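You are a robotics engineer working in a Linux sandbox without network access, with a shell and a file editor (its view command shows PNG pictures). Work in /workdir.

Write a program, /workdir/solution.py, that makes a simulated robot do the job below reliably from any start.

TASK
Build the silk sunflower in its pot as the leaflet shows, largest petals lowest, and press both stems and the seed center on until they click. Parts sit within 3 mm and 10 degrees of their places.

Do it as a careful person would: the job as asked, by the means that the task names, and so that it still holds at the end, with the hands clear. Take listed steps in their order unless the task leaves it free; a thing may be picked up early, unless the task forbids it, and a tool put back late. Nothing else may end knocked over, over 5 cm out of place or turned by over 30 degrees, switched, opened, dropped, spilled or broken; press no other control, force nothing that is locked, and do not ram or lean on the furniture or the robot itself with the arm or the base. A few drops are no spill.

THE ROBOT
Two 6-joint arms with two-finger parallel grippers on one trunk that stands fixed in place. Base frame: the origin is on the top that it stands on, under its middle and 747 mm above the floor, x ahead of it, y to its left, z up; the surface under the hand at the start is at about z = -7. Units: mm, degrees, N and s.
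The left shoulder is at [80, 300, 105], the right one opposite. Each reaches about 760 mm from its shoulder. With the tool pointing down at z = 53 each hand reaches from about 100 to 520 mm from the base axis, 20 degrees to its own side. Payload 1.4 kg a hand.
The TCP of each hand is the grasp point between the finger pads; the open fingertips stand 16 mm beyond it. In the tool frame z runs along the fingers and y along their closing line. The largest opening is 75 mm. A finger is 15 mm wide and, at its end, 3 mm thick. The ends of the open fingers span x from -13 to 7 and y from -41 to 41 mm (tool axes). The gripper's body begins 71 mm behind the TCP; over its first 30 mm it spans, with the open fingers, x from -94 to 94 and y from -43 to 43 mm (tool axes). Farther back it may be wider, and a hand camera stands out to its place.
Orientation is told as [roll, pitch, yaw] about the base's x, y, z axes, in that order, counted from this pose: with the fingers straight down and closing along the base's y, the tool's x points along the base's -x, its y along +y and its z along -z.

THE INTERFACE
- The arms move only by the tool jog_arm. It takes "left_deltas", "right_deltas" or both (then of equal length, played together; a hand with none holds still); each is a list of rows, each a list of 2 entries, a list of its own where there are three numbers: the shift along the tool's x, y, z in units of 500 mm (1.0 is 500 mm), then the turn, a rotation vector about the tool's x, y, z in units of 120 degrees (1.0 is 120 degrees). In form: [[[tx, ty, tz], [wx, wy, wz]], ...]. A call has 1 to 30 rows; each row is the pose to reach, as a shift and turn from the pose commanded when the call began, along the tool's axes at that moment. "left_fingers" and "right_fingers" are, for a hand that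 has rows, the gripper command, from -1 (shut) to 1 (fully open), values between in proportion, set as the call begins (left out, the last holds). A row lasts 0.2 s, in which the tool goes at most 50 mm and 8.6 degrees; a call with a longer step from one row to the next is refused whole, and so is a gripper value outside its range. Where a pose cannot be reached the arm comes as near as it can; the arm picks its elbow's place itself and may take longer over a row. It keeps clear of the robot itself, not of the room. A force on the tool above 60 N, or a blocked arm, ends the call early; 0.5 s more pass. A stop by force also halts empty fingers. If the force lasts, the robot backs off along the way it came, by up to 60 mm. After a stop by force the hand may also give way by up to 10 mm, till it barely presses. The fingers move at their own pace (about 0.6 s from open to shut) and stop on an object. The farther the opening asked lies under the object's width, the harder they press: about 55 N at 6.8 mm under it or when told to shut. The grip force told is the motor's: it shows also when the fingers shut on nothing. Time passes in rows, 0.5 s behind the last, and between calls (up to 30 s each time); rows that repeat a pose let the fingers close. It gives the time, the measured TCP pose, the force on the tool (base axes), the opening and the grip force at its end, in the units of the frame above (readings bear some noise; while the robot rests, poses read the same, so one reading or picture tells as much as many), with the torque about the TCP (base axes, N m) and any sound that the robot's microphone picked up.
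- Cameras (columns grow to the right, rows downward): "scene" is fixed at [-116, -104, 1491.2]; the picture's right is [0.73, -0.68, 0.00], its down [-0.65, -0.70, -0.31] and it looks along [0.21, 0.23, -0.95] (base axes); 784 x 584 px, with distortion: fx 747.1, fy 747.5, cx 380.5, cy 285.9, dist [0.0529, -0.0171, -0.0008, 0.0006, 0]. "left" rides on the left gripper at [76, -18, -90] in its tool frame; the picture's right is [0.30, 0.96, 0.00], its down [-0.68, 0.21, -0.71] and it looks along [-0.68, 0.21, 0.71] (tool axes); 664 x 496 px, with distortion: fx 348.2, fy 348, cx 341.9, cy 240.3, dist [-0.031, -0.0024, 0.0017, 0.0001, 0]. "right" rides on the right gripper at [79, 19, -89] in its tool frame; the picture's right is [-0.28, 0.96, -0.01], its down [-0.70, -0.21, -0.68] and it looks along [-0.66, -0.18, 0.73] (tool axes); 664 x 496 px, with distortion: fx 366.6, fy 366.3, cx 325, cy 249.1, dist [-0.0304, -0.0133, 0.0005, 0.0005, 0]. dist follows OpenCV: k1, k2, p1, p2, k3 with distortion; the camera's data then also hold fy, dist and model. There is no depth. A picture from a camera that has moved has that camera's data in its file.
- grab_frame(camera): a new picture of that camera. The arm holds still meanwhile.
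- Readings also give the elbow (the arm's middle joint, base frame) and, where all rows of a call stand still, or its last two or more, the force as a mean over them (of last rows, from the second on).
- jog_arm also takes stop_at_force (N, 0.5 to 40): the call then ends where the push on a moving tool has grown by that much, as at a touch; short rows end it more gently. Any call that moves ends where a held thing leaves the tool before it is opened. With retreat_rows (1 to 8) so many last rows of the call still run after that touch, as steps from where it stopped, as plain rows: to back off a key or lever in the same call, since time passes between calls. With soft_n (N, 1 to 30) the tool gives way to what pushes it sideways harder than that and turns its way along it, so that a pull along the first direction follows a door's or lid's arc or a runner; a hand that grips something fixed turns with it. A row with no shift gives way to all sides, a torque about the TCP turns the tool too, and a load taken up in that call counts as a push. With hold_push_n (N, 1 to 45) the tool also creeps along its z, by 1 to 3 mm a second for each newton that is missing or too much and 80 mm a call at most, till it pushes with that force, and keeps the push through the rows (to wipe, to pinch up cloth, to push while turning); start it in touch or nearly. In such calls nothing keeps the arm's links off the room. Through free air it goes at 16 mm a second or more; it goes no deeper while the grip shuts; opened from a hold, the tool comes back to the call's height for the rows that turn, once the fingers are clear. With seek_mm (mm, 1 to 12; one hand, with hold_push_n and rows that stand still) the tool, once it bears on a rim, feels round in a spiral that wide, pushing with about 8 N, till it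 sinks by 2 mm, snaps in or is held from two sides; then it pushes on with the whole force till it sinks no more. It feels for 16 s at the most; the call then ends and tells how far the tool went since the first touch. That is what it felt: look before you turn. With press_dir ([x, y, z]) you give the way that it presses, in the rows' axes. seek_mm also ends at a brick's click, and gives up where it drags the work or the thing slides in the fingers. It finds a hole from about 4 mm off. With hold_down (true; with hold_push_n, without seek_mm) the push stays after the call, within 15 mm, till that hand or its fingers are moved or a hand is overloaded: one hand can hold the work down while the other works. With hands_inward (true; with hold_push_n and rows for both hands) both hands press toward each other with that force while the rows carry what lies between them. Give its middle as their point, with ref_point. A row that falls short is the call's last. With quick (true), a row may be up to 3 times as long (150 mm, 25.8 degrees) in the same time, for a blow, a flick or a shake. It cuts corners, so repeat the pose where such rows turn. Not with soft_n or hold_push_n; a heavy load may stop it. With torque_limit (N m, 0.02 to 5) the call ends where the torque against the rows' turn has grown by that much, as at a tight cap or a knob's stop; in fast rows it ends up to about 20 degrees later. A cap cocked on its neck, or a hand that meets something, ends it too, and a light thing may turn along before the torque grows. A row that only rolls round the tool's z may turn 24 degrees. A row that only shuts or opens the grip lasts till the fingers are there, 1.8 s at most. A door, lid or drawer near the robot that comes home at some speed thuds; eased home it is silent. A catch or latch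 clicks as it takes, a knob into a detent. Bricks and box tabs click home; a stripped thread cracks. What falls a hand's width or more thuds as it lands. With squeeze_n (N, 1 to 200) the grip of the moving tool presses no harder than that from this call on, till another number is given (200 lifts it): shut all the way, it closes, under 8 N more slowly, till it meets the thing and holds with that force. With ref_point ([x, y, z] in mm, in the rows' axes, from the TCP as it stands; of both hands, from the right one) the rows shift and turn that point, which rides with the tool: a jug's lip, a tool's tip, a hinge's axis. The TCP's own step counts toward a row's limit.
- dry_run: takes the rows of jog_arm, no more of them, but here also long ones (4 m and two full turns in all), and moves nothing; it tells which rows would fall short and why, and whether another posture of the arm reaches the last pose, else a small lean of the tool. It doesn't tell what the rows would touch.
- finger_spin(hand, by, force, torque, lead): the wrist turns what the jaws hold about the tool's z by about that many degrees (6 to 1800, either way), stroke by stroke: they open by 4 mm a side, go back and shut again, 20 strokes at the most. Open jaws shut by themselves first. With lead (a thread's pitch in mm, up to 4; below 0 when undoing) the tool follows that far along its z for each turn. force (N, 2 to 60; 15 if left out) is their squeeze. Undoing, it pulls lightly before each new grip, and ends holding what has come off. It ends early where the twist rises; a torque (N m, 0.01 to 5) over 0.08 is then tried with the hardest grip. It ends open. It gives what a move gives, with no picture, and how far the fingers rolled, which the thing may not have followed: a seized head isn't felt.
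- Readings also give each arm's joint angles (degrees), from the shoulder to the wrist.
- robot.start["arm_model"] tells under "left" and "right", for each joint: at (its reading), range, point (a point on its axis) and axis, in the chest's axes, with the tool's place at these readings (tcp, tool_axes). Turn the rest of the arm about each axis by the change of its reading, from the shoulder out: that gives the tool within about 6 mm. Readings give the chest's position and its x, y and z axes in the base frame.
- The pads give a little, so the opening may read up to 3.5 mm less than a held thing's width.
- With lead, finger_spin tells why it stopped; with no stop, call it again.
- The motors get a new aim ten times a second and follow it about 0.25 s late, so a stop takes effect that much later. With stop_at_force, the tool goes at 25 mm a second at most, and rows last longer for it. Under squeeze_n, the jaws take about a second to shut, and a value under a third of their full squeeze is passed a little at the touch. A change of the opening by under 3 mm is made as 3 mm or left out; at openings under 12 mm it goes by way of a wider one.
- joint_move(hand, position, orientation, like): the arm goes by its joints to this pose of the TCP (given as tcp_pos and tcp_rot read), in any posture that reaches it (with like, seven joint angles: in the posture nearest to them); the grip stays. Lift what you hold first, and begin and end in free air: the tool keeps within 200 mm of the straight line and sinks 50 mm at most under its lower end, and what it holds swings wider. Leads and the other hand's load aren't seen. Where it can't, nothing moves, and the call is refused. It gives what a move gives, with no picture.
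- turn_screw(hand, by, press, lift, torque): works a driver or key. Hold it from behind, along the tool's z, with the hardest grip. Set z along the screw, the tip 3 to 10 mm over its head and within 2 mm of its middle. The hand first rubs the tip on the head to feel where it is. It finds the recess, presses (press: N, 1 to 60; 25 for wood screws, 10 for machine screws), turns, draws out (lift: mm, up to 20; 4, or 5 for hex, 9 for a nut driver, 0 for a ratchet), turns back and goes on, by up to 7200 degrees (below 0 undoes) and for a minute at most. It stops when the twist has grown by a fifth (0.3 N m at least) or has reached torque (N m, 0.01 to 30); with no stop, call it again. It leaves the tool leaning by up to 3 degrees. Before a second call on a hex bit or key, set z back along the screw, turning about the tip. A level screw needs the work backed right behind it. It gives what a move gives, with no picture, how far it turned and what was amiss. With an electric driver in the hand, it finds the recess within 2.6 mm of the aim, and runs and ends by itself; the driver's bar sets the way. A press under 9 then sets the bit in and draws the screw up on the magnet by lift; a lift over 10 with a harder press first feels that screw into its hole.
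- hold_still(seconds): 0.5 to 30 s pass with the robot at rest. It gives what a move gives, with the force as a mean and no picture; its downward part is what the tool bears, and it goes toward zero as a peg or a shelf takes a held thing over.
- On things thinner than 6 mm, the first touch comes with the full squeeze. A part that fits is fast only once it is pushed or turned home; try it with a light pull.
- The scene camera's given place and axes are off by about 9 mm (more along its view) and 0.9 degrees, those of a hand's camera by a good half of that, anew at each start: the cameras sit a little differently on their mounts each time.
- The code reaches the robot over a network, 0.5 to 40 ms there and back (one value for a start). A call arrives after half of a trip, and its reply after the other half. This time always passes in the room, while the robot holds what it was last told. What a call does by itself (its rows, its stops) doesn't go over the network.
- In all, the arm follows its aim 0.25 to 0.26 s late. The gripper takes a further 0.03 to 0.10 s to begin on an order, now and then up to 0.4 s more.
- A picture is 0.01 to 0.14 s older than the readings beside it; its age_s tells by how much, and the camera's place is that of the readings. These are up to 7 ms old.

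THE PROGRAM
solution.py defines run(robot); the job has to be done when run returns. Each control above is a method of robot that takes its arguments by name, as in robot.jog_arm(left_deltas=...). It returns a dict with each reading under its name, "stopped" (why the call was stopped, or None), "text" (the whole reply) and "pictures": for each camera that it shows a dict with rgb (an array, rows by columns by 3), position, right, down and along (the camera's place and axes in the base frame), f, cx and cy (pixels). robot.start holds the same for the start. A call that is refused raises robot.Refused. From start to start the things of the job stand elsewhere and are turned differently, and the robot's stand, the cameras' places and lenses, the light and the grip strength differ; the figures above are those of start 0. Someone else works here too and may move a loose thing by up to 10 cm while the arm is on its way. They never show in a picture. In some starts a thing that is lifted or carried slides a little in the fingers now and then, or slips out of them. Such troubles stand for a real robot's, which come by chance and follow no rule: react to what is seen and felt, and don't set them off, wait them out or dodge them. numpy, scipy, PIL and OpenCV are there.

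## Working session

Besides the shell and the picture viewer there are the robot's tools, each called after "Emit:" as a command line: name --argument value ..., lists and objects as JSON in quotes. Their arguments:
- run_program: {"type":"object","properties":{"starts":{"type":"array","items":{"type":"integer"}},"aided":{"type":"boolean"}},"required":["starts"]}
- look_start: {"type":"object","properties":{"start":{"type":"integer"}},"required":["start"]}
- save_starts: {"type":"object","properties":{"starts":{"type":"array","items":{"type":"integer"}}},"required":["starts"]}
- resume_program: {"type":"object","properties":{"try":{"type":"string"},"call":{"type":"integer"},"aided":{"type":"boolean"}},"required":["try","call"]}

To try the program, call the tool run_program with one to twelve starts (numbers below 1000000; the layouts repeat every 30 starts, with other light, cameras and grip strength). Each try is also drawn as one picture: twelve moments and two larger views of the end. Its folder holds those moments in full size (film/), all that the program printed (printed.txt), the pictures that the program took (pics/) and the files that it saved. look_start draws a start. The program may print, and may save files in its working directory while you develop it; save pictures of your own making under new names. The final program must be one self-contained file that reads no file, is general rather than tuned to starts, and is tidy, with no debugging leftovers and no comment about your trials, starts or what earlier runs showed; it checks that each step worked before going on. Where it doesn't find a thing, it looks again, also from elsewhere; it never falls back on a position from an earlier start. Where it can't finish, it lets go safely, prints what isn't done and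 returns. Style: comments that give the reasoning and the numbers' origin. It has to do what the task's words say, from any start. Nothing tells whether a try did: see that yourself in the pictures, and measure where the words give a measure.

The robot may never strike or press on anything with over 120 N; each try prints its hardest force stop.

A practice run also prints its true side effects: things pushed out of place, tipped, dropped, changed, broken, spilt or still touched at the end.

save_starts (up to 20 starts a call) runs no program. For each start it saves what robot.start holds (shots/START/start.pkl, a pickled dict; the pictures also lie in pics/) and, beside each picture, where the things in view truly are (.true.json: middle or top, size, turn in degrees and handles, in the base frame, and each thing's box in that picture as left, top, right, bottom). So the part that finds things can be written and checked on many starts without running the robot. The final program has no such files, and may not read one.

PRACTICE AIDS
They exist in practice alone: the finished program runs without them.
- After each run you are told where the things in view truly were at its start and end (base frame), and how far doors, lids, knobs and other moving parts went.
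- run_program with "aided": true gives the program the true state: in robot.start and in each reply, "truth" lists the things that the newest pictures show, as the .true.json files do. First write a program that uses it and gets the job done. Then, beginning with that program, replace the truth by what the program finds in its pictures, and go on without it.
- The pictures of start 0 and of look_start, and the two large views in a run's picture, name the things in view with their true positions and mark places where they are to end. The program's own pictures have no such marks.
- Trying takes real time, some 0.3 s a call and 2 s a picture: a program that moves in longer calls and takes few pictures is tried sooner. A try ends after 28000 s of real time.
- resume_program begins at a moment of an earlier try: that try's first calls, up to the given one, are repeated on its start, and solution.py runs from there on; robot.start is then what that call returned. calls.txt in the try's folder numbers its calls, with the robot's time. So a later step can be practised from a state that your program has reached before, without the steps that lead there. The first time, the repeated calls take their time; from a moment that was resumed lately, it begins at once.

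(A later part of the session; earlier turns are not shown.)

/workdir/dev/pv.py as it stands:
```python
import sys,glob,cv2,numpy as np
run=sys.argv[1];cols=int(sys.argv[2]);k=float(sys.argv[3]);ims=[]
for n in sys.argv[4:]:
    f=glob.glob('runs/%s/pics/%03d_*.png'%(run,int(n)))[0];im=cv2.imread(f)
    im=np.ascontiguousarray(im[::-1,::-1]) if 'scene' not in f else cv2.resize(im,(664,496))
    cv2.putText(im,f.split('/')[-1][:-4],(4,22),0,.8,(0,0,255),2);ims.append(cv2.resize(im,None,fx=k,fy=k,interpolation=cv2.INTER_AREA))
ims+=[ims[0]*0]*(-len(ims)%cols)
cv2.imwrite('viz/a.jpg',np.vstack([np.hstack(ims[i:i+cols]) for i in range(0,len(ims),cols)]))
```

View /workdir/viz/a.jpg

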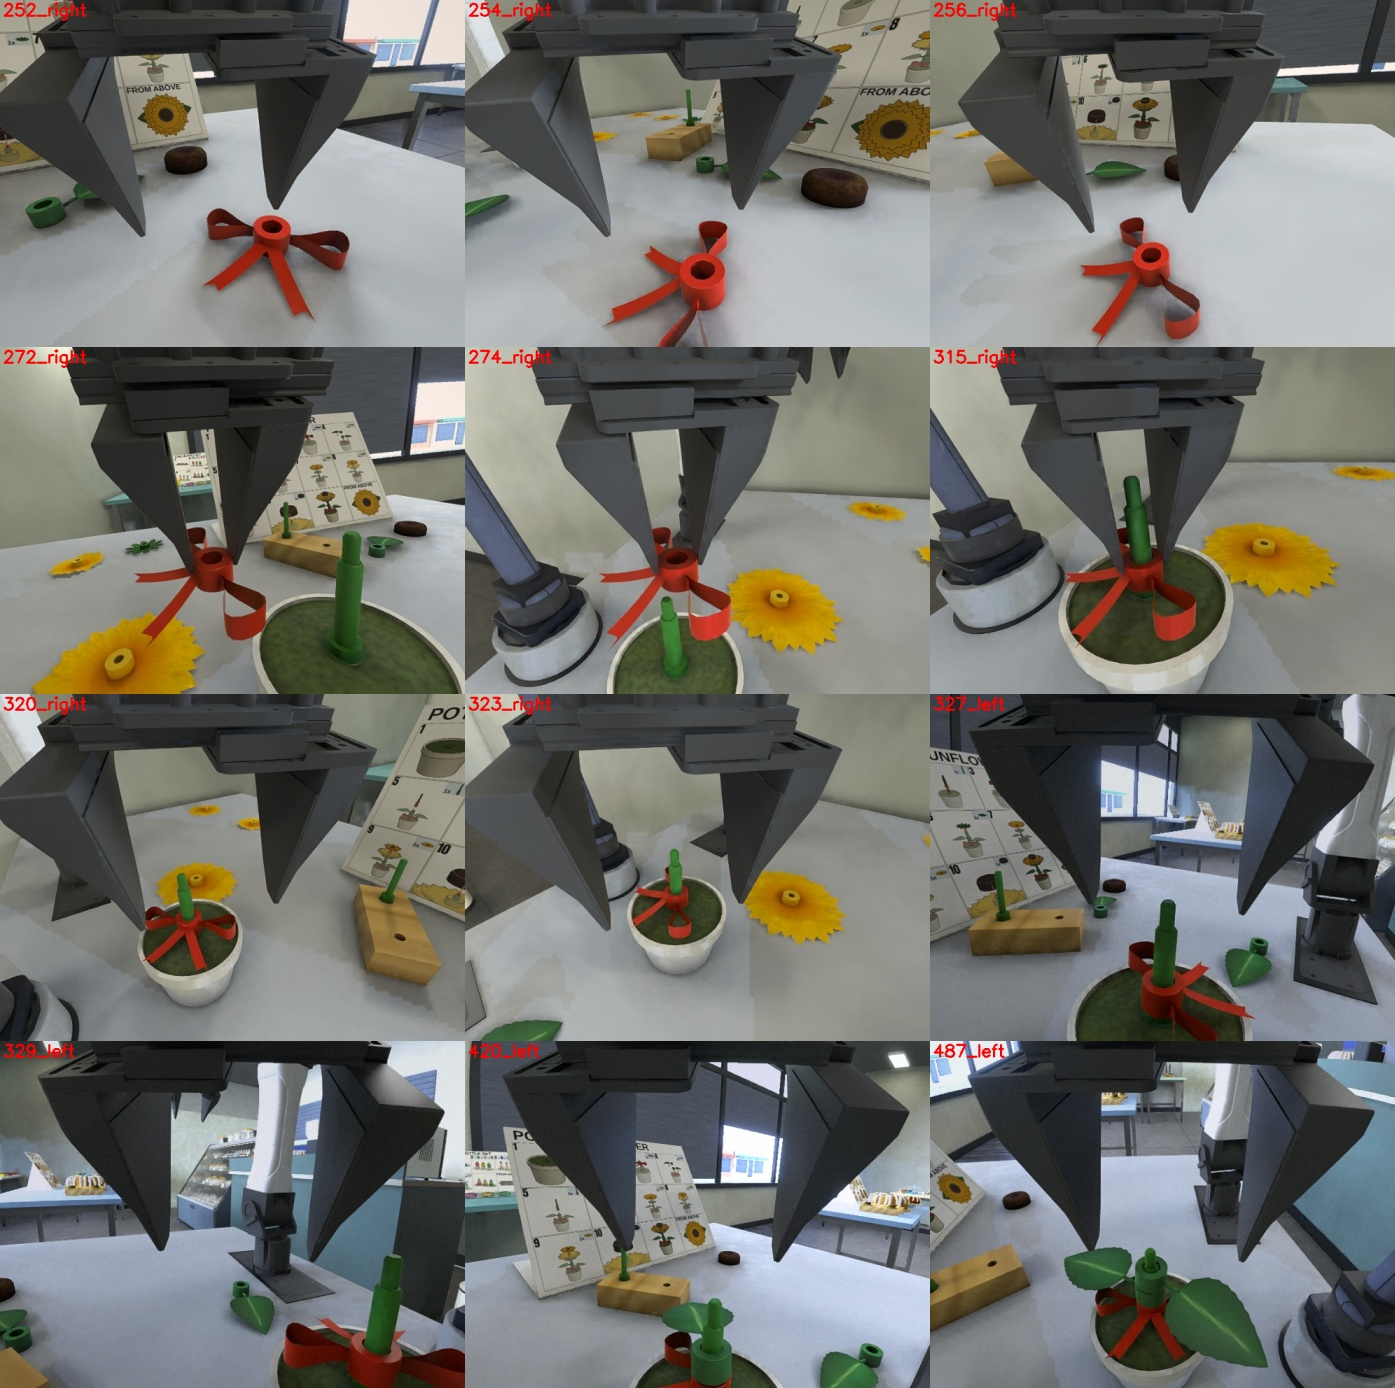

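```bash
cd /workdir && python3 dev/pv.py 054_start124 3 0.7 353 355 415 420 422 444 446 482 489; sed -n '353,420p' runs/054_start124/calls.txt | awk '{printf "%s:%s ",$1,$2}'
```

```text
353:578.4 354:579.2 355:579.9 356:580.6 357:581.3 358:582.1 359:582.8 360:583.5 361:584.2 362:585.0 363:585.7 364:586.4 365:587.1 366:587.9 367:588.6 368:589.3 369:590.0 370:590.8 371:591.7 372:592.4 373:593.1 374:593.9 375:593.9 376:595.4 377:597.6 378:599.9 379:601.5 380:601.5 381:605.7 382:605.7 383:611.7 384:611.8 385:618.3 386:618.3 387:621.4 388:621.4 389:623.0 390:623.7 391:624.4 392:625.1 393:625.9 394:626.6 395:627.3 396:628.0 397:628.8 398:629.5 399:632.6 400:634.5 401:634.5 402:640.8 403:640.9 404:645.7 405:645.7 406:646.5 407:647.2 408:648.0 409:648.7 410:649.4 411:650.1 412:650.9 413:651.6 414:652.3 415:653.0 416:653.8 417:654.5 418:655.2 419:656.0 420:656.7 
```

View /workdir/viz/a.jpg

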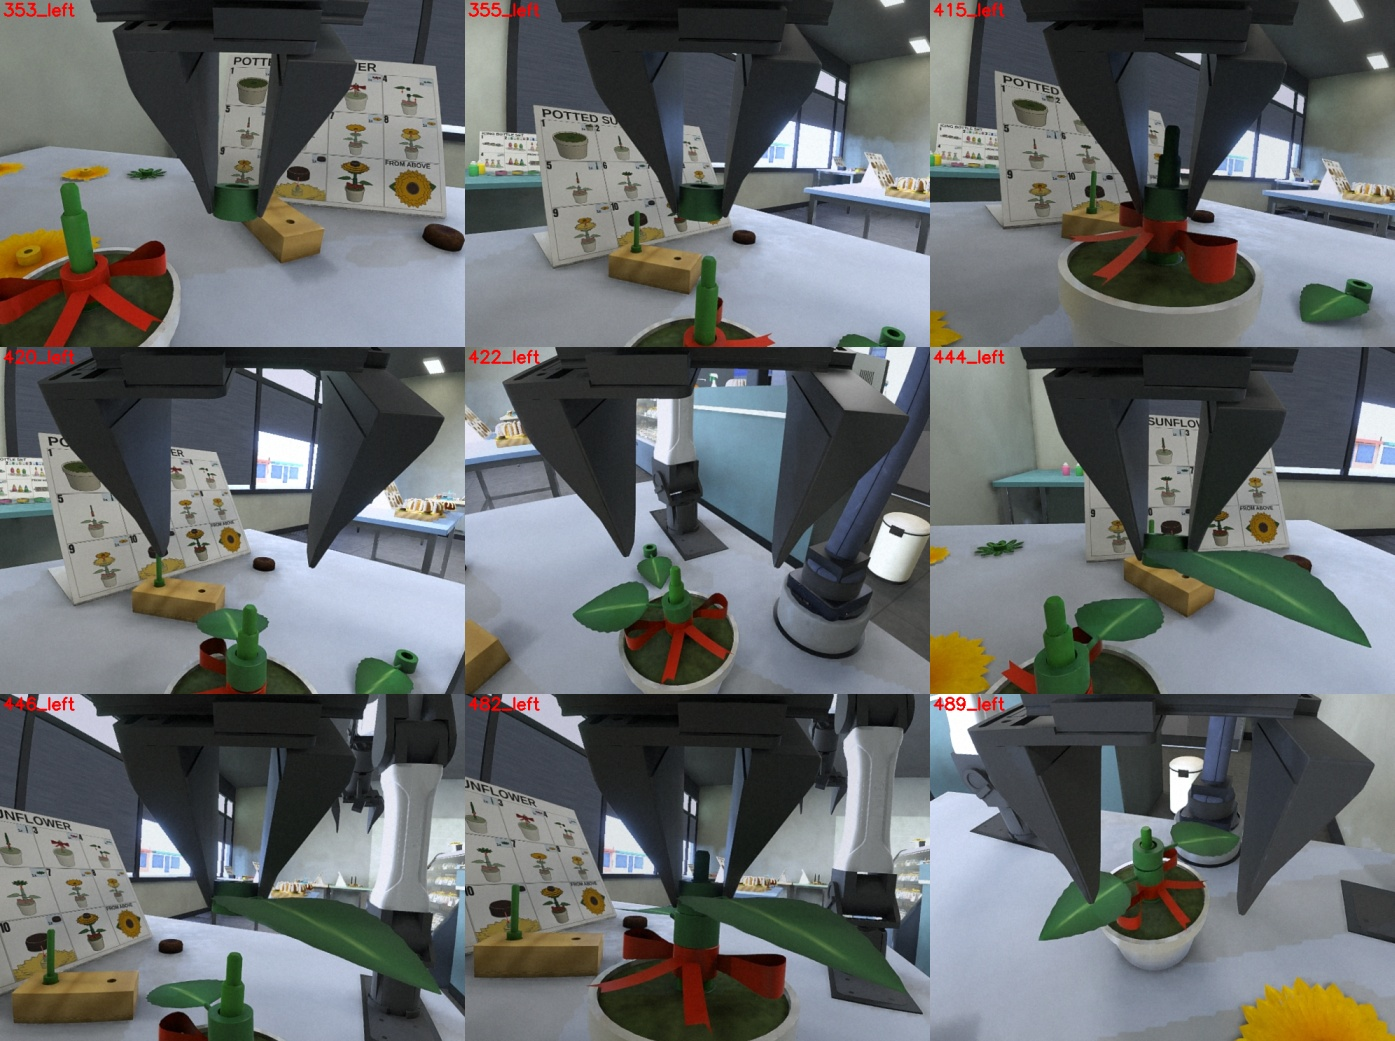

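```bash
cd /workdir && for s in 127 128 130 131; do echo $s; ls runs/054_start$s/pics | grep png | sed 's/.png//;s/_left/l/;s/_right/r/;s/_scene/s/' | sort -n | awk '$1+0>380' | tr '\n' ' '; echo; done; echo 129; ls runs/054_start129/pics | grep png | sed 's/.png//;s/_left/l/;s/_right/r/;s/_scene/s/' | sort -n | awk '$1+0>780' | tr '\n' ' '
```

```text
127
407r 412r 415r 419l 421l 423l 425l 427l 441l 443l 445l 481l 486l 488l 491l 493l 495l 521l 525l 527l 579l 581l 583l 585l 587l 605l 607l 609l 644l 649l 651l 653l 655l 657l 669l 673l 675l 719l 725l 727l 729l 732l 734l 745l 748l 751l 786l 791l 793l 795l 797l 799l 815l 818l 820l 843l 862l 890l 892l 894l 937l 939l 941l 943l 945l 957l 961l 963l 1016l 1019l 
128
390r 395r 397r 399r 402r 404r 420r 423r 426r 477r 482r 484r 486r 488r 491r 516r 518r 520r 524r 576r 578r 581l 583l 586l 588l 590l 604l 606l 608l 643l 648l 650l 652l 654l 656l 669l 671l 673l 725l 730l 732l 734l 736l 739l 753l 756l 758l 802l 807l 809l 812r 814r 816r 818r 820r 845r 847r 849r 889r 895r 897r 899r 901r 903r 915r 917r 919r 969r 971r 
130
403l 408l 410l 415r 417r 419r 421r 423r 437r 439r 442r 499r 505r 507r 511l 513l 515l 517l 519l 537r 539r 541r 543r 545r 547r 549r 552r 576r 578r 580r 628r 630r 635l 637l 640l 642l 644l 659l 661l 664l 692l 697l 699l 701l 703l 705l 719l 721l 723l 770l 775l 777l 779l 781l 783l 797l 800l 802l 842l 847l 849l 851l 853l 855l 869l 871l 873l 904l 909l 911l 916r 918r 920r 922r 924r 935r 938r 940r 979r 981r 
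131
383l 385l 387l 459l 464l 466l 469r 472r 474r 476r 478r 491r 493r 497r 549r 554r 556r 558r 560r 562r 588r 590r 592r 631r 633r 637l 639l 641l 643l 645l 659l 664l 667l 669l 671l 673l 675l 687l 689l 691l 727l 732l 734l 737r 739r 742r 744r 746r 759r 761r 763r 805r 810r 812r 816l 818l 820l 822l 824l 836l 839l 841l 891l 897l 899l 902r 904r 906r 908r 910r 922r 924r 927r 956r 961r 963r 965r 967r 969r 981r 985r 987r 1017r 1019r 
129
821l 826l 829l 831l 833l 835l 864l 866l 868l 871l 873l 875l 894l 896l 898l 900l 902l 904l 906l 927l 929l 930s 932l 934l 935s 938r 941l 942s 944l 946l 947s 950r 953l 954s 957r 960l 961s 963l 965l 967l 969l 971l 973l 975l 1007l 1010l 1011s 1014r 1017l 1018s 1021r 1024l 1025s 1027l 1029l 1030s 1033r 1036l 1037s 1039l 1041l 1042s 1044l 1046l 1047s 1051r 1055l 1056s 1058l 1060l 1061s 1063l 1066l 1067s 1070r 1073l 1074s 1076l 1078l 1079s 1081l 1083l 1085l 1087l 1089l 1091l 1093l 1114l 1116l 1117s 1119l 1121l 1122s 1125r 1128l 1129s 1132r 1135l 1136s 1138l 1140l 1141s 1143l 1145l 1146s 1148l 1150l 1151s 1154r 1157l 1158s 1161r 1164l 1165s 1167l 1169l 1170s 1172l 1174l 1175s 1177l 1179l 1180s 1183r 1186l 1187s 1189l 1191l 1192s 1195r 1198l 1199s 1201l 1203l 1204s 1207r 1210l 1211s 1213l 1215l 1216s 1219r 1222l 1224l 1226l 1228l 1230l 1232l 1251l 1253l 1254s 1257r 1260l 1261s 1264r 1267l 1268s 1272r 1276l 1277s 1279l 1281l 1282s 1285r 1288l 1289s 1291l 1293l 1294s 1297r 1300l 1301s 1304l 1306l 1307s 1310r 1313l 1314s 1317r 1320l 1321s 1323l 1325l 1326s 1330r 1334l 1336l 1338l 1339s 1342r 1345l 1346s 1350r 1354l 1355s 1358l 1360l 1361s 1364r 1367l 1368s 1370l 1372l 1373s 1375l 1377l 1378s 1381l 1383l 1384s 1387r 1390l 1391s 1394r 1397l 1398s 1400l 1402l 1403s 1405l 1407l 1409l 1411l 1413l 1415l 1417l 1442l 1444l 1445s 1447l 1449l 1450s 1453r 1456l 1457s 1459l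 1461l 1462s 1465r 1468l 1470l 1472l 1473s 1475l 1477l 1478s 1481r 1484l 1485s 1488r 1491l 1492s 1494l 1496l 1497s 1499l 1501l 1502s 1505r 1508l 1509s 1512r 1515l 1516s 1518l 1520l 1521s 1523l 1526l 1527s 1530l 1533l 1534s 1537r 1540l 1541s 1543l 1545l 1546s 1549r 1552l 1554l 1556l 1558l 1560l 1562l 1564l 1565s 1567l 1569l 1570s 1572l 1574l 1575s 1577l 1579l 
```

```bash
cd /workdir && python3 dev/pv.py 054_start129 4 0.6 831 833 835 864 866 868 871 873 875 894 896 898 900 902 904 906 927 975 1007 1093
```

```text
(no output)
```

View /workdir/viz/a.jpg

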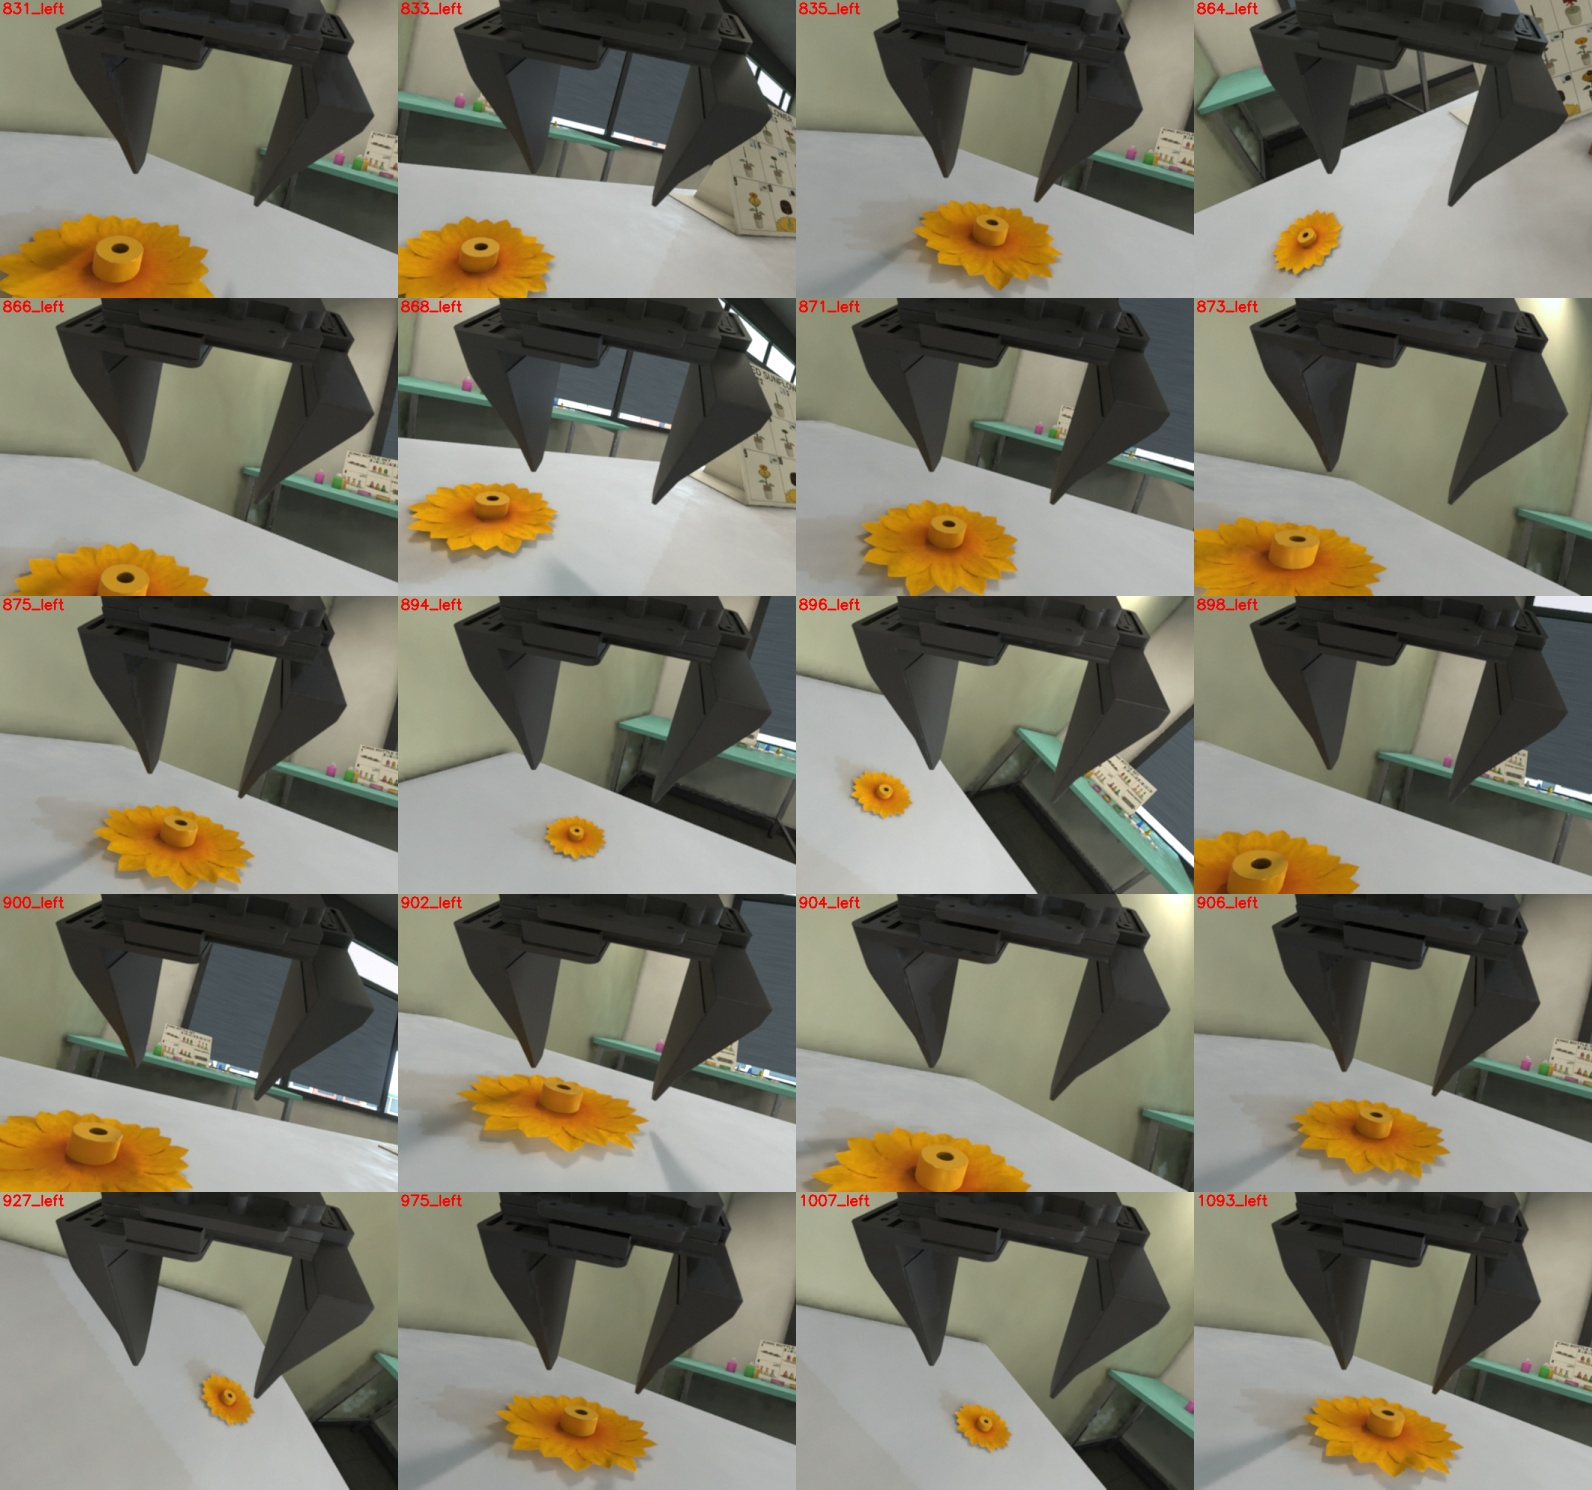

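```bash
cd /workdir && cat > /tmp/m.py <<'EOF'
import sys,glob,cv2,numpy as np
ims=[]
for s,ns in ((127,(486,488,581)),(128,(482,484,578)),(130,(505,507,630)),(131,(554,556,633))):
  for n in ns:
    f=glob.glob('runs/054_start%d/pics/%03d_*.png'%(s,n))[0];im=np.ascontiguousarray(cv2.imread(f)[::-1,::-1])
    cv2.putText(im,'%d %d'%(s,n),(4,22),0,.8,(0,0,255),2);ims.append(cv2.resize(im,None,fx=.65,fy=.65,interpolation=cv2.INTER_AREA))
cv2.imwrite('viz/a.jpg',np.vstack([np.hstack(ims[i:i+3]) for i in range(0,12,3)]))
EOF
python3 /tmp/m.py; cat dev/build.sh; cat dev/e9.py; sed -n 1,200p dev/devkit.py
```

```text
#!/bin/bash
cd /workdir; cat dev/devkit.py dev/src/[1-8]*.py $1 > solution.py


_run,_Rig,_advance,_first=run,Rig,advance,first_look
RESUME=None
def run(robot):
    np.set_printoptions(suppress=True,precision=2,linewidth=200)
    robot=Tap(robot);hook(robot);G=globals();snaps={}
    if RESUME:
        rig=thaw(pickle.load(open('/workdir/runs/%s/snaps.pkl'%RESUME[0],'rb'))[RESUME[1]],robot);robot.n=RESUME[1];robot.log+=[('x',{},{},'')]*robot.n;G['first_look']=lambda rig:None
        robot.log[0]=pickle.load(open('/workdir/runs/%s/dump.pkl'%RESUME[0],'rb'))['log'][0]
    else: rig=_Rig(robot)
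    def adv(rig):
        if len(rig.flower)<len(ORDER): snaps[robot.n]=freeze(rig);note('@%d'%robot.n);_advance(rig)
    G['Rig']=lambda robot:rig;G['advance']=adv
    try: _run(robot);verdict(robot)
    except Exception: traceback.print_exc(limit=-3)
    finally: dump(robot,rig);pickle.dump(snaps,open('snaps.pkl','wb'))
import pickle, json, time, os, traceback
DEBUG = {}
import builtins
def note(*a):
    with open('notes.txt','a') as f: builtins.print(*a,file=f)
SAID={}
def say(*a):
    k=str(a[:2])[:70] if not str(a[0]).startswith('   [') else str(a[1])[:40];SAID[k]=SAID.get(k,0)+1
    if SAID[k]<3: builtins.print(' '.join(map(str,a))[:170])
class Tap:
    """records every call"""
    def __init__(s, robot): s.r=robot; s.start=robot.start; s.Refused=robot.Refused; s.n=0; s.tag=''; s.log=[('start',{},robot.start,'')]; s.truth={}
    def __getattr__(s, name):
        f=getattr(s.r,name)
        def call(**kw):
            rep=f(**kw); s.n+=1; s.log.append((name,kw,{k:v for k,v in rep.items() if k!='pictures'},s.tag))
            extra=[l for l in rep['text'].split('\n') if name=='jog_arm' and not l.startswith(('t:','left_','right_','chest','left joints','right joints','stops so far'))]
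            if extra: (note if extra==['heard: snap'] else print)('   [%d]'%s.n,extra)
            return rep
        return call
KK={'planter':'POT','lower':'LOWER','upper':'UPPER','bow':'BOW','silk leaf':'LEAF','calyx':'CALYX','large':'LARGE','middle':'MIDDLE','small':'SMALL','seed':'SEED'}
def truth_refind(rig,th,shift):
    for a in rig.arms: rig.use(a)
    T=rig.robot.grab_frame(camera='scene')['truth'];k=th.kind;s=rig.scale;c=[]
    for t in T:
        if any(n in t['name'] and globals()[v] is k for n,v in KK.items()):
            R=turn([0,0,t['yaw']]);c.append((at_height(t['centre'],th.p[2])-(40*s*R[:,0] if k is LEAF else -15.5*s*R[:,1] if k is BOW else 0)+shift*[1,1,0],R))
    th.p,th.R=min(c,key=lambda x:norm(x[0]-th.p))
def truth_things(rig):
    T=rig.robot.start['truth']; pot=[t for t in T if 'planter' in t['name']][0];rig.table=pot['foot_top_z'][0]+2;s=pot['size'][0]/100
    K={'planter':POT,'lower':LOWER,'upper':UPPER,'bow':BOW,'silk leaf':LEAF,'calyx':CALYX,'large':LARGE,'middle':MIDDLE,'small':SMALL,'seed':SEED}
    for t in T:
        c=np.array(t['centre']);sz=np.array(t['size']);R=turn([0,0,t['yaw']])
        if t['name']=='leaflet':
            rig.fixed['leaflet']=Box(c-R[:,1]*32,R@turn([-27,0,0]),[sz[0]/2+15,20,sz[2]*.57]);rig.fixed['back']=Box(c+R[:,1]*32,R@turn([27,0,0]),[sz[0]/2+15,20,sz[2]*.57])
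        elif t['name']=='stem block': rig.loose.append(Thing(BLOCK,at_height(c,rig.table+34*s),R,s))
        for n,k in K.items():
            if n in t['name']:
                p=at_height(c,rig.table+k.tall*s)-(40*s*R[:,0] if k is LEAF else -15.5*s*R[:,1] if k is BOW else 0)
                (rig.flower if k is POT else rig.loose).append(Thing(k,p,R,s))
def overlay(v,model,f,half=None,k=3,size=240,centre=None):
    R=f.R*f.scale;c=v.pixels(f.p if centre is None else centre);half=half or size/k/2;k=size/half/2
    M=np.array([[-k,0,size/2+k*c[0]],[0,-k,size/2+k*c[1]]]) if v.arm else np.array([[k,0,size/2-k*c[0]],[0,k,size/2-k*c[1]]])
    im=cv2.warpAffine(np.ascontiguousarray(v.rgb[...,::-1]),M,(size,size),flags=cv2.INTER_CUBIC);im=(255*(im/255.)**.8).astype('u1')
    for e in model.edges(np.linalg.solve(R,v.place-f.p)):
        if not len(e.points): continue
        e=e.keep(v.shows(f.p+e.points@R.T))
        if not len(e.points): continue
        px,n=e.drawn(v,f.p,R);w,s=nearest_edges(v,px,n,e.tint,2.)
        for a,g in zip(px,s):
            a=M@np.r_[a,1];cv2.circle(im,(int(a[0]*16),int(a[1]*16)),10,(255,255,255) if g>.25 else (255,0,255),-1,shift=4)
    cv2.putText(im,' '.join('%.2f'%s for s in f.shares),(2,12),0,.4,(0,0,255))
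    return im
def hook(robot):
    """log fits and views"""
    G=globals();G['print']=lambda *a:(str(a[0]).endswith(' is on.') or str(a[0]).startswith('   blocked') or say(*a),note(*a));fm=G['fit_model'];DEBUG.update(ims=[],views=[],fits=[])
    def fit(model,views,p,R,scale,spread,*a,**k):
        f=fm(model,views,p,R,scale,spread,*a,**k);v=views[-1];low=max(model.lowest,model.profile[-1,1]);big=max(model.profile[:,0].max()*1.5,-low*.65,20)
        im=overlay(v,model,f,half=big*v.zoom(f.p),centre=f.p+f.R[:,2]*low/2,size=200);cv2.putText(im,'%d:%d'%(len(DEBUG['ims']),robot.n),(2,196),0,.4,(0,0,255));DEBUG['ims'].append(im)
        DEBUG['fits'].append((robot.n,[x.index for x in views],p,R,scale,spread,a,k,model.profile,model.lowest))
        note('      fit#%d [%d]'%(len(DEBUG['ims'])-1,robot.n),'shares',np.round(f.shares,2),'moved',(f.p-p).round(2),'turn',turn_of(R.T@f.R).round(1),'scale %.3f'%f.scale);return f
    G['fit_model']=fit;init=View.__init__
    def vinit(s,picture,arm=None):
        init(s,picture,arm);s.index=len(DEBUG['views']);cv2.imwrite('v%03d.png'%s.index,s.rgb[...,::-1]);DEBUG['views'].append(dict(picture={k:v for k,v in picture.items() if k!='rgb'},arm=arm and arm.name,play=arm and s.play,width=arm and s.width,call=robot.n,tag=robot.tag))
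    View.__init__=vinit;sp=G['spot']
    def spot2(view,*a):
        L=sp(view,*a)
        note('   spot v%d %s'%(view.index,view.arm.name[0] if view.arm else 'S'),' '.join('%s(%.0f,%.0f)%.2f/%.1f'%(t.thing.kind.name[:5],*t.thing.p[:2],t.score,t.whole) for t in L));return L
    G['spot']=spot2
def dump(robot,rig):
    pickle.dump(dict(log=robot.log,views=DEBUG['views'],fits=DEBUG['fits'],cal=[(a.offset,a.tilt,a.sag,a.mount) for a in rig.arms],shifts=[a.shift for a in rig.arms],specks=DEBUG.get('specks')),open('dump.pkl','wb'))
    ims=DEBUG['ims']
    for k in range(0,len(ims),48):
        x=ims[k:k+48];x+=[x[0]*0]*(-len(x)%8);cv2.imwrite('fits%d.jpg'%(k//48),np.vstack([np.hstack(x[i:i+8]) for i in range(0,len(x),8)]))
import io
def _named():
    return {n:v for n,v in globals().items() if isinstance(v,(Kind,type)) or callable(v) and getattr(v,'__globals__',None) is globals()}
def freeze(rig):
    ids={id(v):n for n,v in _named().items() if n not in('Rig','_Rig')};ids[id(rig.robot)]='@robot';ids[id(rig)]='@rig';f=io.BytesIO()
    class P(pickle.Pickler):
        def persistent_id(s,o): return '@none' if isinstance(o,list) and o and isinstance(o[0],View) else ids.get(id(o))
    P(f).dump(rig.__dict__);return f.getvalue()
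def thaw(data,robot):
    C=globals().get('_Rig',Rig);rig=C.__new__(C);N=dict(_named(),**{'@robot':robot,'@rig':rig})
    class U(pickle.Unpickler):
        def persistent_load(s,n): return [] if n=='@none' else N[n]
    rig.__dict__=U(io.BytesIO(data)).load();return rig
def verdict(robot):
    """compact summary of the true end state (aided only)"""
    if 'truth' not in robot.start: return
    T=robot.grab_frame(camera='scene')['truth'];pot=[t for t in T+robot.start['truth'] if 'planter' in t['name']][0];s=pot['size'][0]/100;c=np.array(pot['centre']);bow=[t['yaw'] for e in robot.log[::-1] for t in e[2].get('truth') or [] if 'bow' in t['name']]+[0]
    builtins.print('TRUE',' '.join('%s %.0f/%.0f/%s%s'%([v for n,v in KK.items() if n in t['name']][0][:3],(t['centre'][2]-c[2])/s,norm((t['centre']-c)[:2]),t['tilt'],'/%.0f'%wrap(t['yaw']-bow[0]) if 'silk' in t['name'] else '') for t in T if any(n in t['name'] for n in KK) and t is not pot),'cpu %.0f mem %d'%(time.process_time(),__import__('resource').getrusage(0).ru_maxrss//1024))
_thaw=thaw
def thaw(data,robot):
    rig=_thaw(data,robot);rig.__dict__.setdefault('rounds',0)
    for a in rig.arms: a.__dict__.setdefault('favour',1.0);a.__dict__.setdefault('shift',np.zeros(3))
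    if 'home' not in a.__dict__: rig.clicks=sum(t.kind in CLICK_DEPTH for t in rig.flower)+(rig.clicks>0 and bool(rig.unchecked))
    return rig
```

View /workdir/viz/a.jpg

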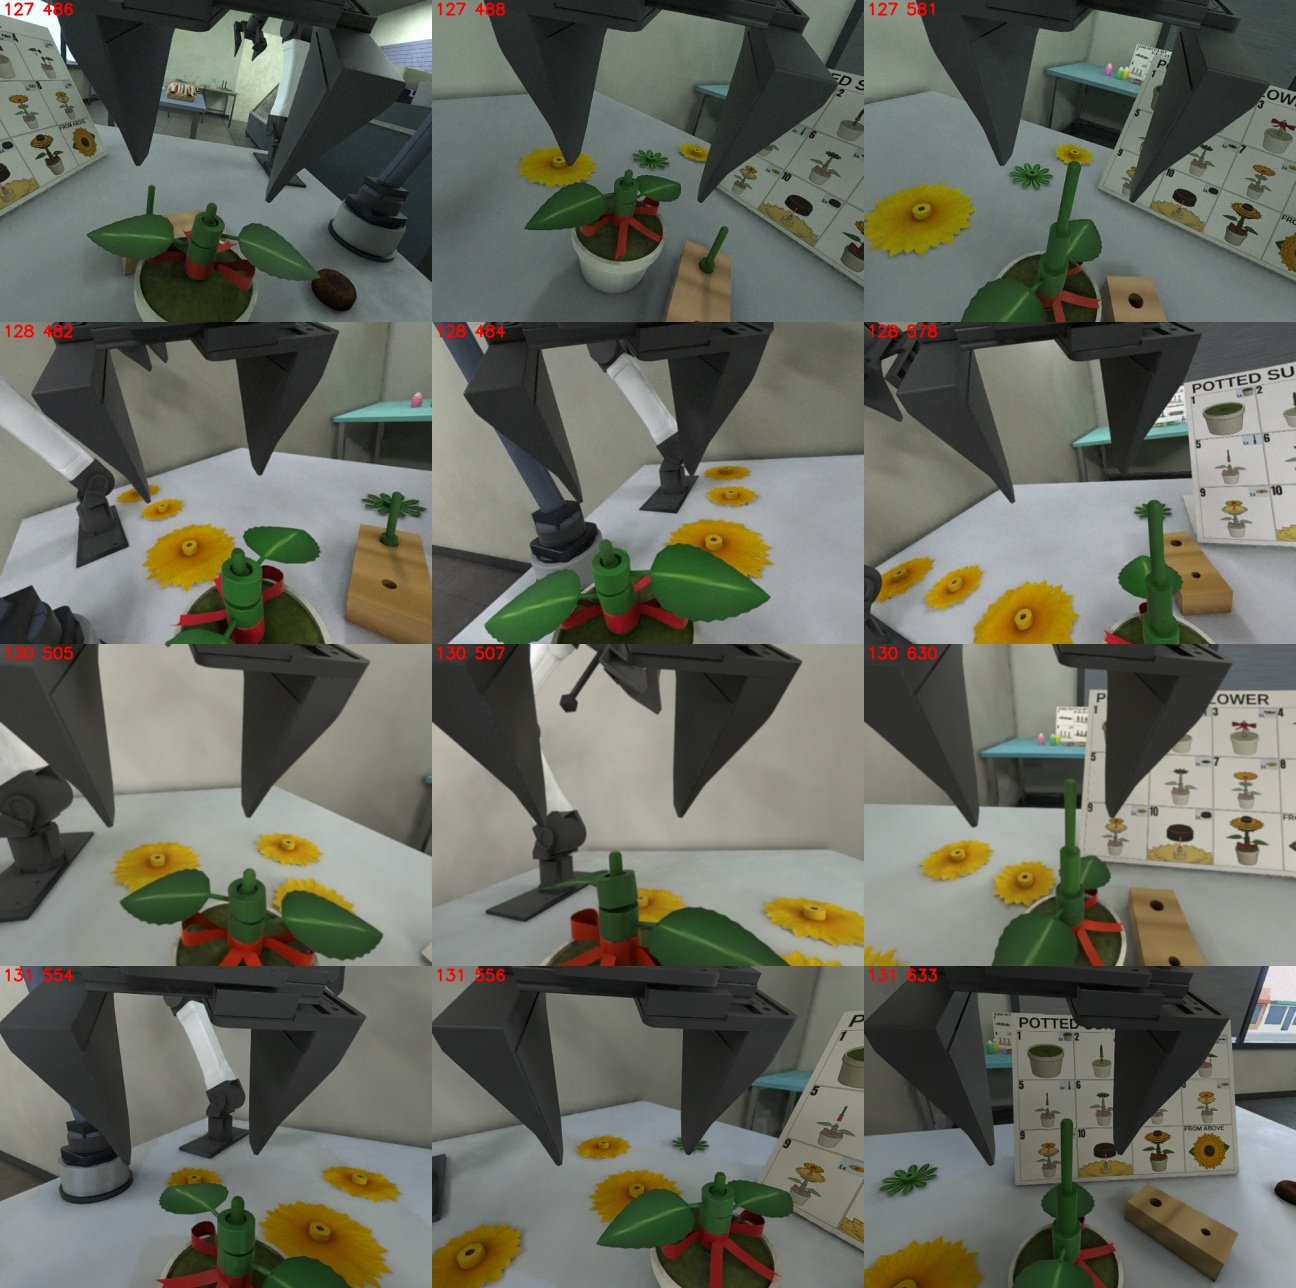

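```bash
cd /workdir && dev/build.sh dev/e9.py && df -h . | tail -1
```

```text
/dev/vda        252G   20G   62G  24% /
```

Emit:
run_program --starts '[124,129]' --aided true

```text
start 124: the program ran to its end; ended at 1236 s after 900 calls; force stops 0; side effects: none; picture: runs/055_start124/film.png
truly, at the start (base frame, mm): weighted cream planter middle [179.0, -5.0, 33.0], turned 67.0 degrees; red bow collar middle [306.0, -353.0, 7.0], turned -126.0 degrees; silk leaf middle [154.0, -192.0, 7.0], turned 83.0 degrees; silk leaf middle [426.0, -231.0, 7.0], turned -51.0 degrees; green calyx middle [571.0, 232.0, 3.0], turned 56.0 degrees; large petal ring middle [249.0, 163.0, 4.0], turned -58.0 degrees; middle petal ring middle [452.0, 570.0, 5.0], turned -114.0 degrees; small petal ring middle [514.0, 353.0, 4.0], turned -95.0 degrees; long lower stem middle [388.0, -105.0, 54.0], turned -93.0 degrees; thick upper stem middle [440.0, -61.0, 51.0], turned -24.0 degrees; brown seed center middle [471.0, -322.0, 9.0], turned 29.0 degrees; stem block middle [414.0, -83.0, 17.0], turned -49.0 degrees; leaflet middle [630.0, -145.0, 133.0], turned -82.0 degrees
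truly, at the end (base frame, mm): weighted cream planter middle [183.0, -14.0, 33.0], turned 67.0 degrees; red bow collar middle [173.0, -26.0, 82.0], turned -37.0 degrees; silk leaf middle [150.0, 12.0, 111.0], turned 141.0 degrees; silk leaf middle [220.0, -31.0, 97.0], turned -26.0 degrees; large petal ring middle [183.0, -15.0, 158.0], turned -69.0 degrees; middle petal ring middle [183.0, -14.0, 173.0], turned 143.0 degrees; small petal ring middle [182.0, -14.0, 193.0], turned -173.0 degrees; thick upper stem middle [183.0, -14.0, 168.0], turned 22.0 degrees; brown seed center middle [183.0, -14.0, 211.0], turned 92.0 degrees
The sunflower is built; all three clicks were heard.
TRUE BOW 48/16/0 LEA 76/42/4/178 LEA 62/41/0/11 LAR 121/1/1 MID 136/0/1 SMA 155/1/0 UPP 131/0/0 SEE 173/0/0 cpu 84 mem 276

start 129: the program ran to its end; ended at 1303 s after 1143 calls; force stops 0; side effects: none; picture: runs/055_start129/film.png
truly, at the start (base frame, mm): weighted cream planter middle [299.0, 207.0, 32.0], turned -121.0 degrees; red bow collar middle [395.0, -63.0, 6.0], turned -160.0 degrees; silk leaf middle [125.0, -22.0, 6.0], turned -169.0 degrees; silk leaf middle [308.0, -298.0, 6.0], turned 163.0 degrees; green calyx middle [528.0, 368.0, 2.0], turned -80.0 degrees; large petal ring middle [318.0, 416.0, 4.0], turned -106.0 degrees; middle petal ring middle [134.0, 502.0, 5.0], turned 49.0 degrees; small petal ring middle [608.0, 485.0, 3.0], turned -107.0 degrees; long lower stem middle [350.0, 47.0, 51.0], turned 179.0 degrees; thick upper stem middle [416.0, 41.0, 49.0], turned 95.0 degrees; brown seed center middle [155.0, 122.0, 8.0], turned 137.0 degrees; stem block middle [383.0, 44.0, 15.0], turned -94.0 degrees; leaflet middle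 [589.0, -70.0, 125.0], turned -107.0 degrees
truly, at the end (base frame, mm): weighted cream planter middle [319.0, 208.0, 32.0], turned -121.0 degrees; silk leaf middle [356.0, 222.0, 107.0], turned 20.0 degrees; silk leaf middle [285.0, 188.0, 93.0], turned -149.0 degrees; large petal ring middle [319.0, 208.0, 153.0], turned -146.0 degrees; middle petal ring middle [320.0, 209.0, 167.0], turned -62.0 degrees; small petal ring middle [319.0, 208.0, 186.0], turned -148.0 degrees; brown seed center middle [319.0, 208.0, 203.0], turned 149.0 degrees; stem block middle [383.0, 44.0, 15.0], turned -94.0 degrees
Trouble: the bow is not where it was.
The small petal ring has slid in the fingers.
The small petal ring has slid in the fingers.
Trouble: the small petal ring does not go on.
The sunflower is built; all three clicks were heard.
TRUE BOW 46/16/0 LEA 75/40/3/179 LEA 61/39/0/10 CAL 123/0/0 LAR 121/0/0 MID 135/1/0 SMA 154/0/0 LOW 52/0/0 SEE 171/0/0 cpu 79 mem 328
```

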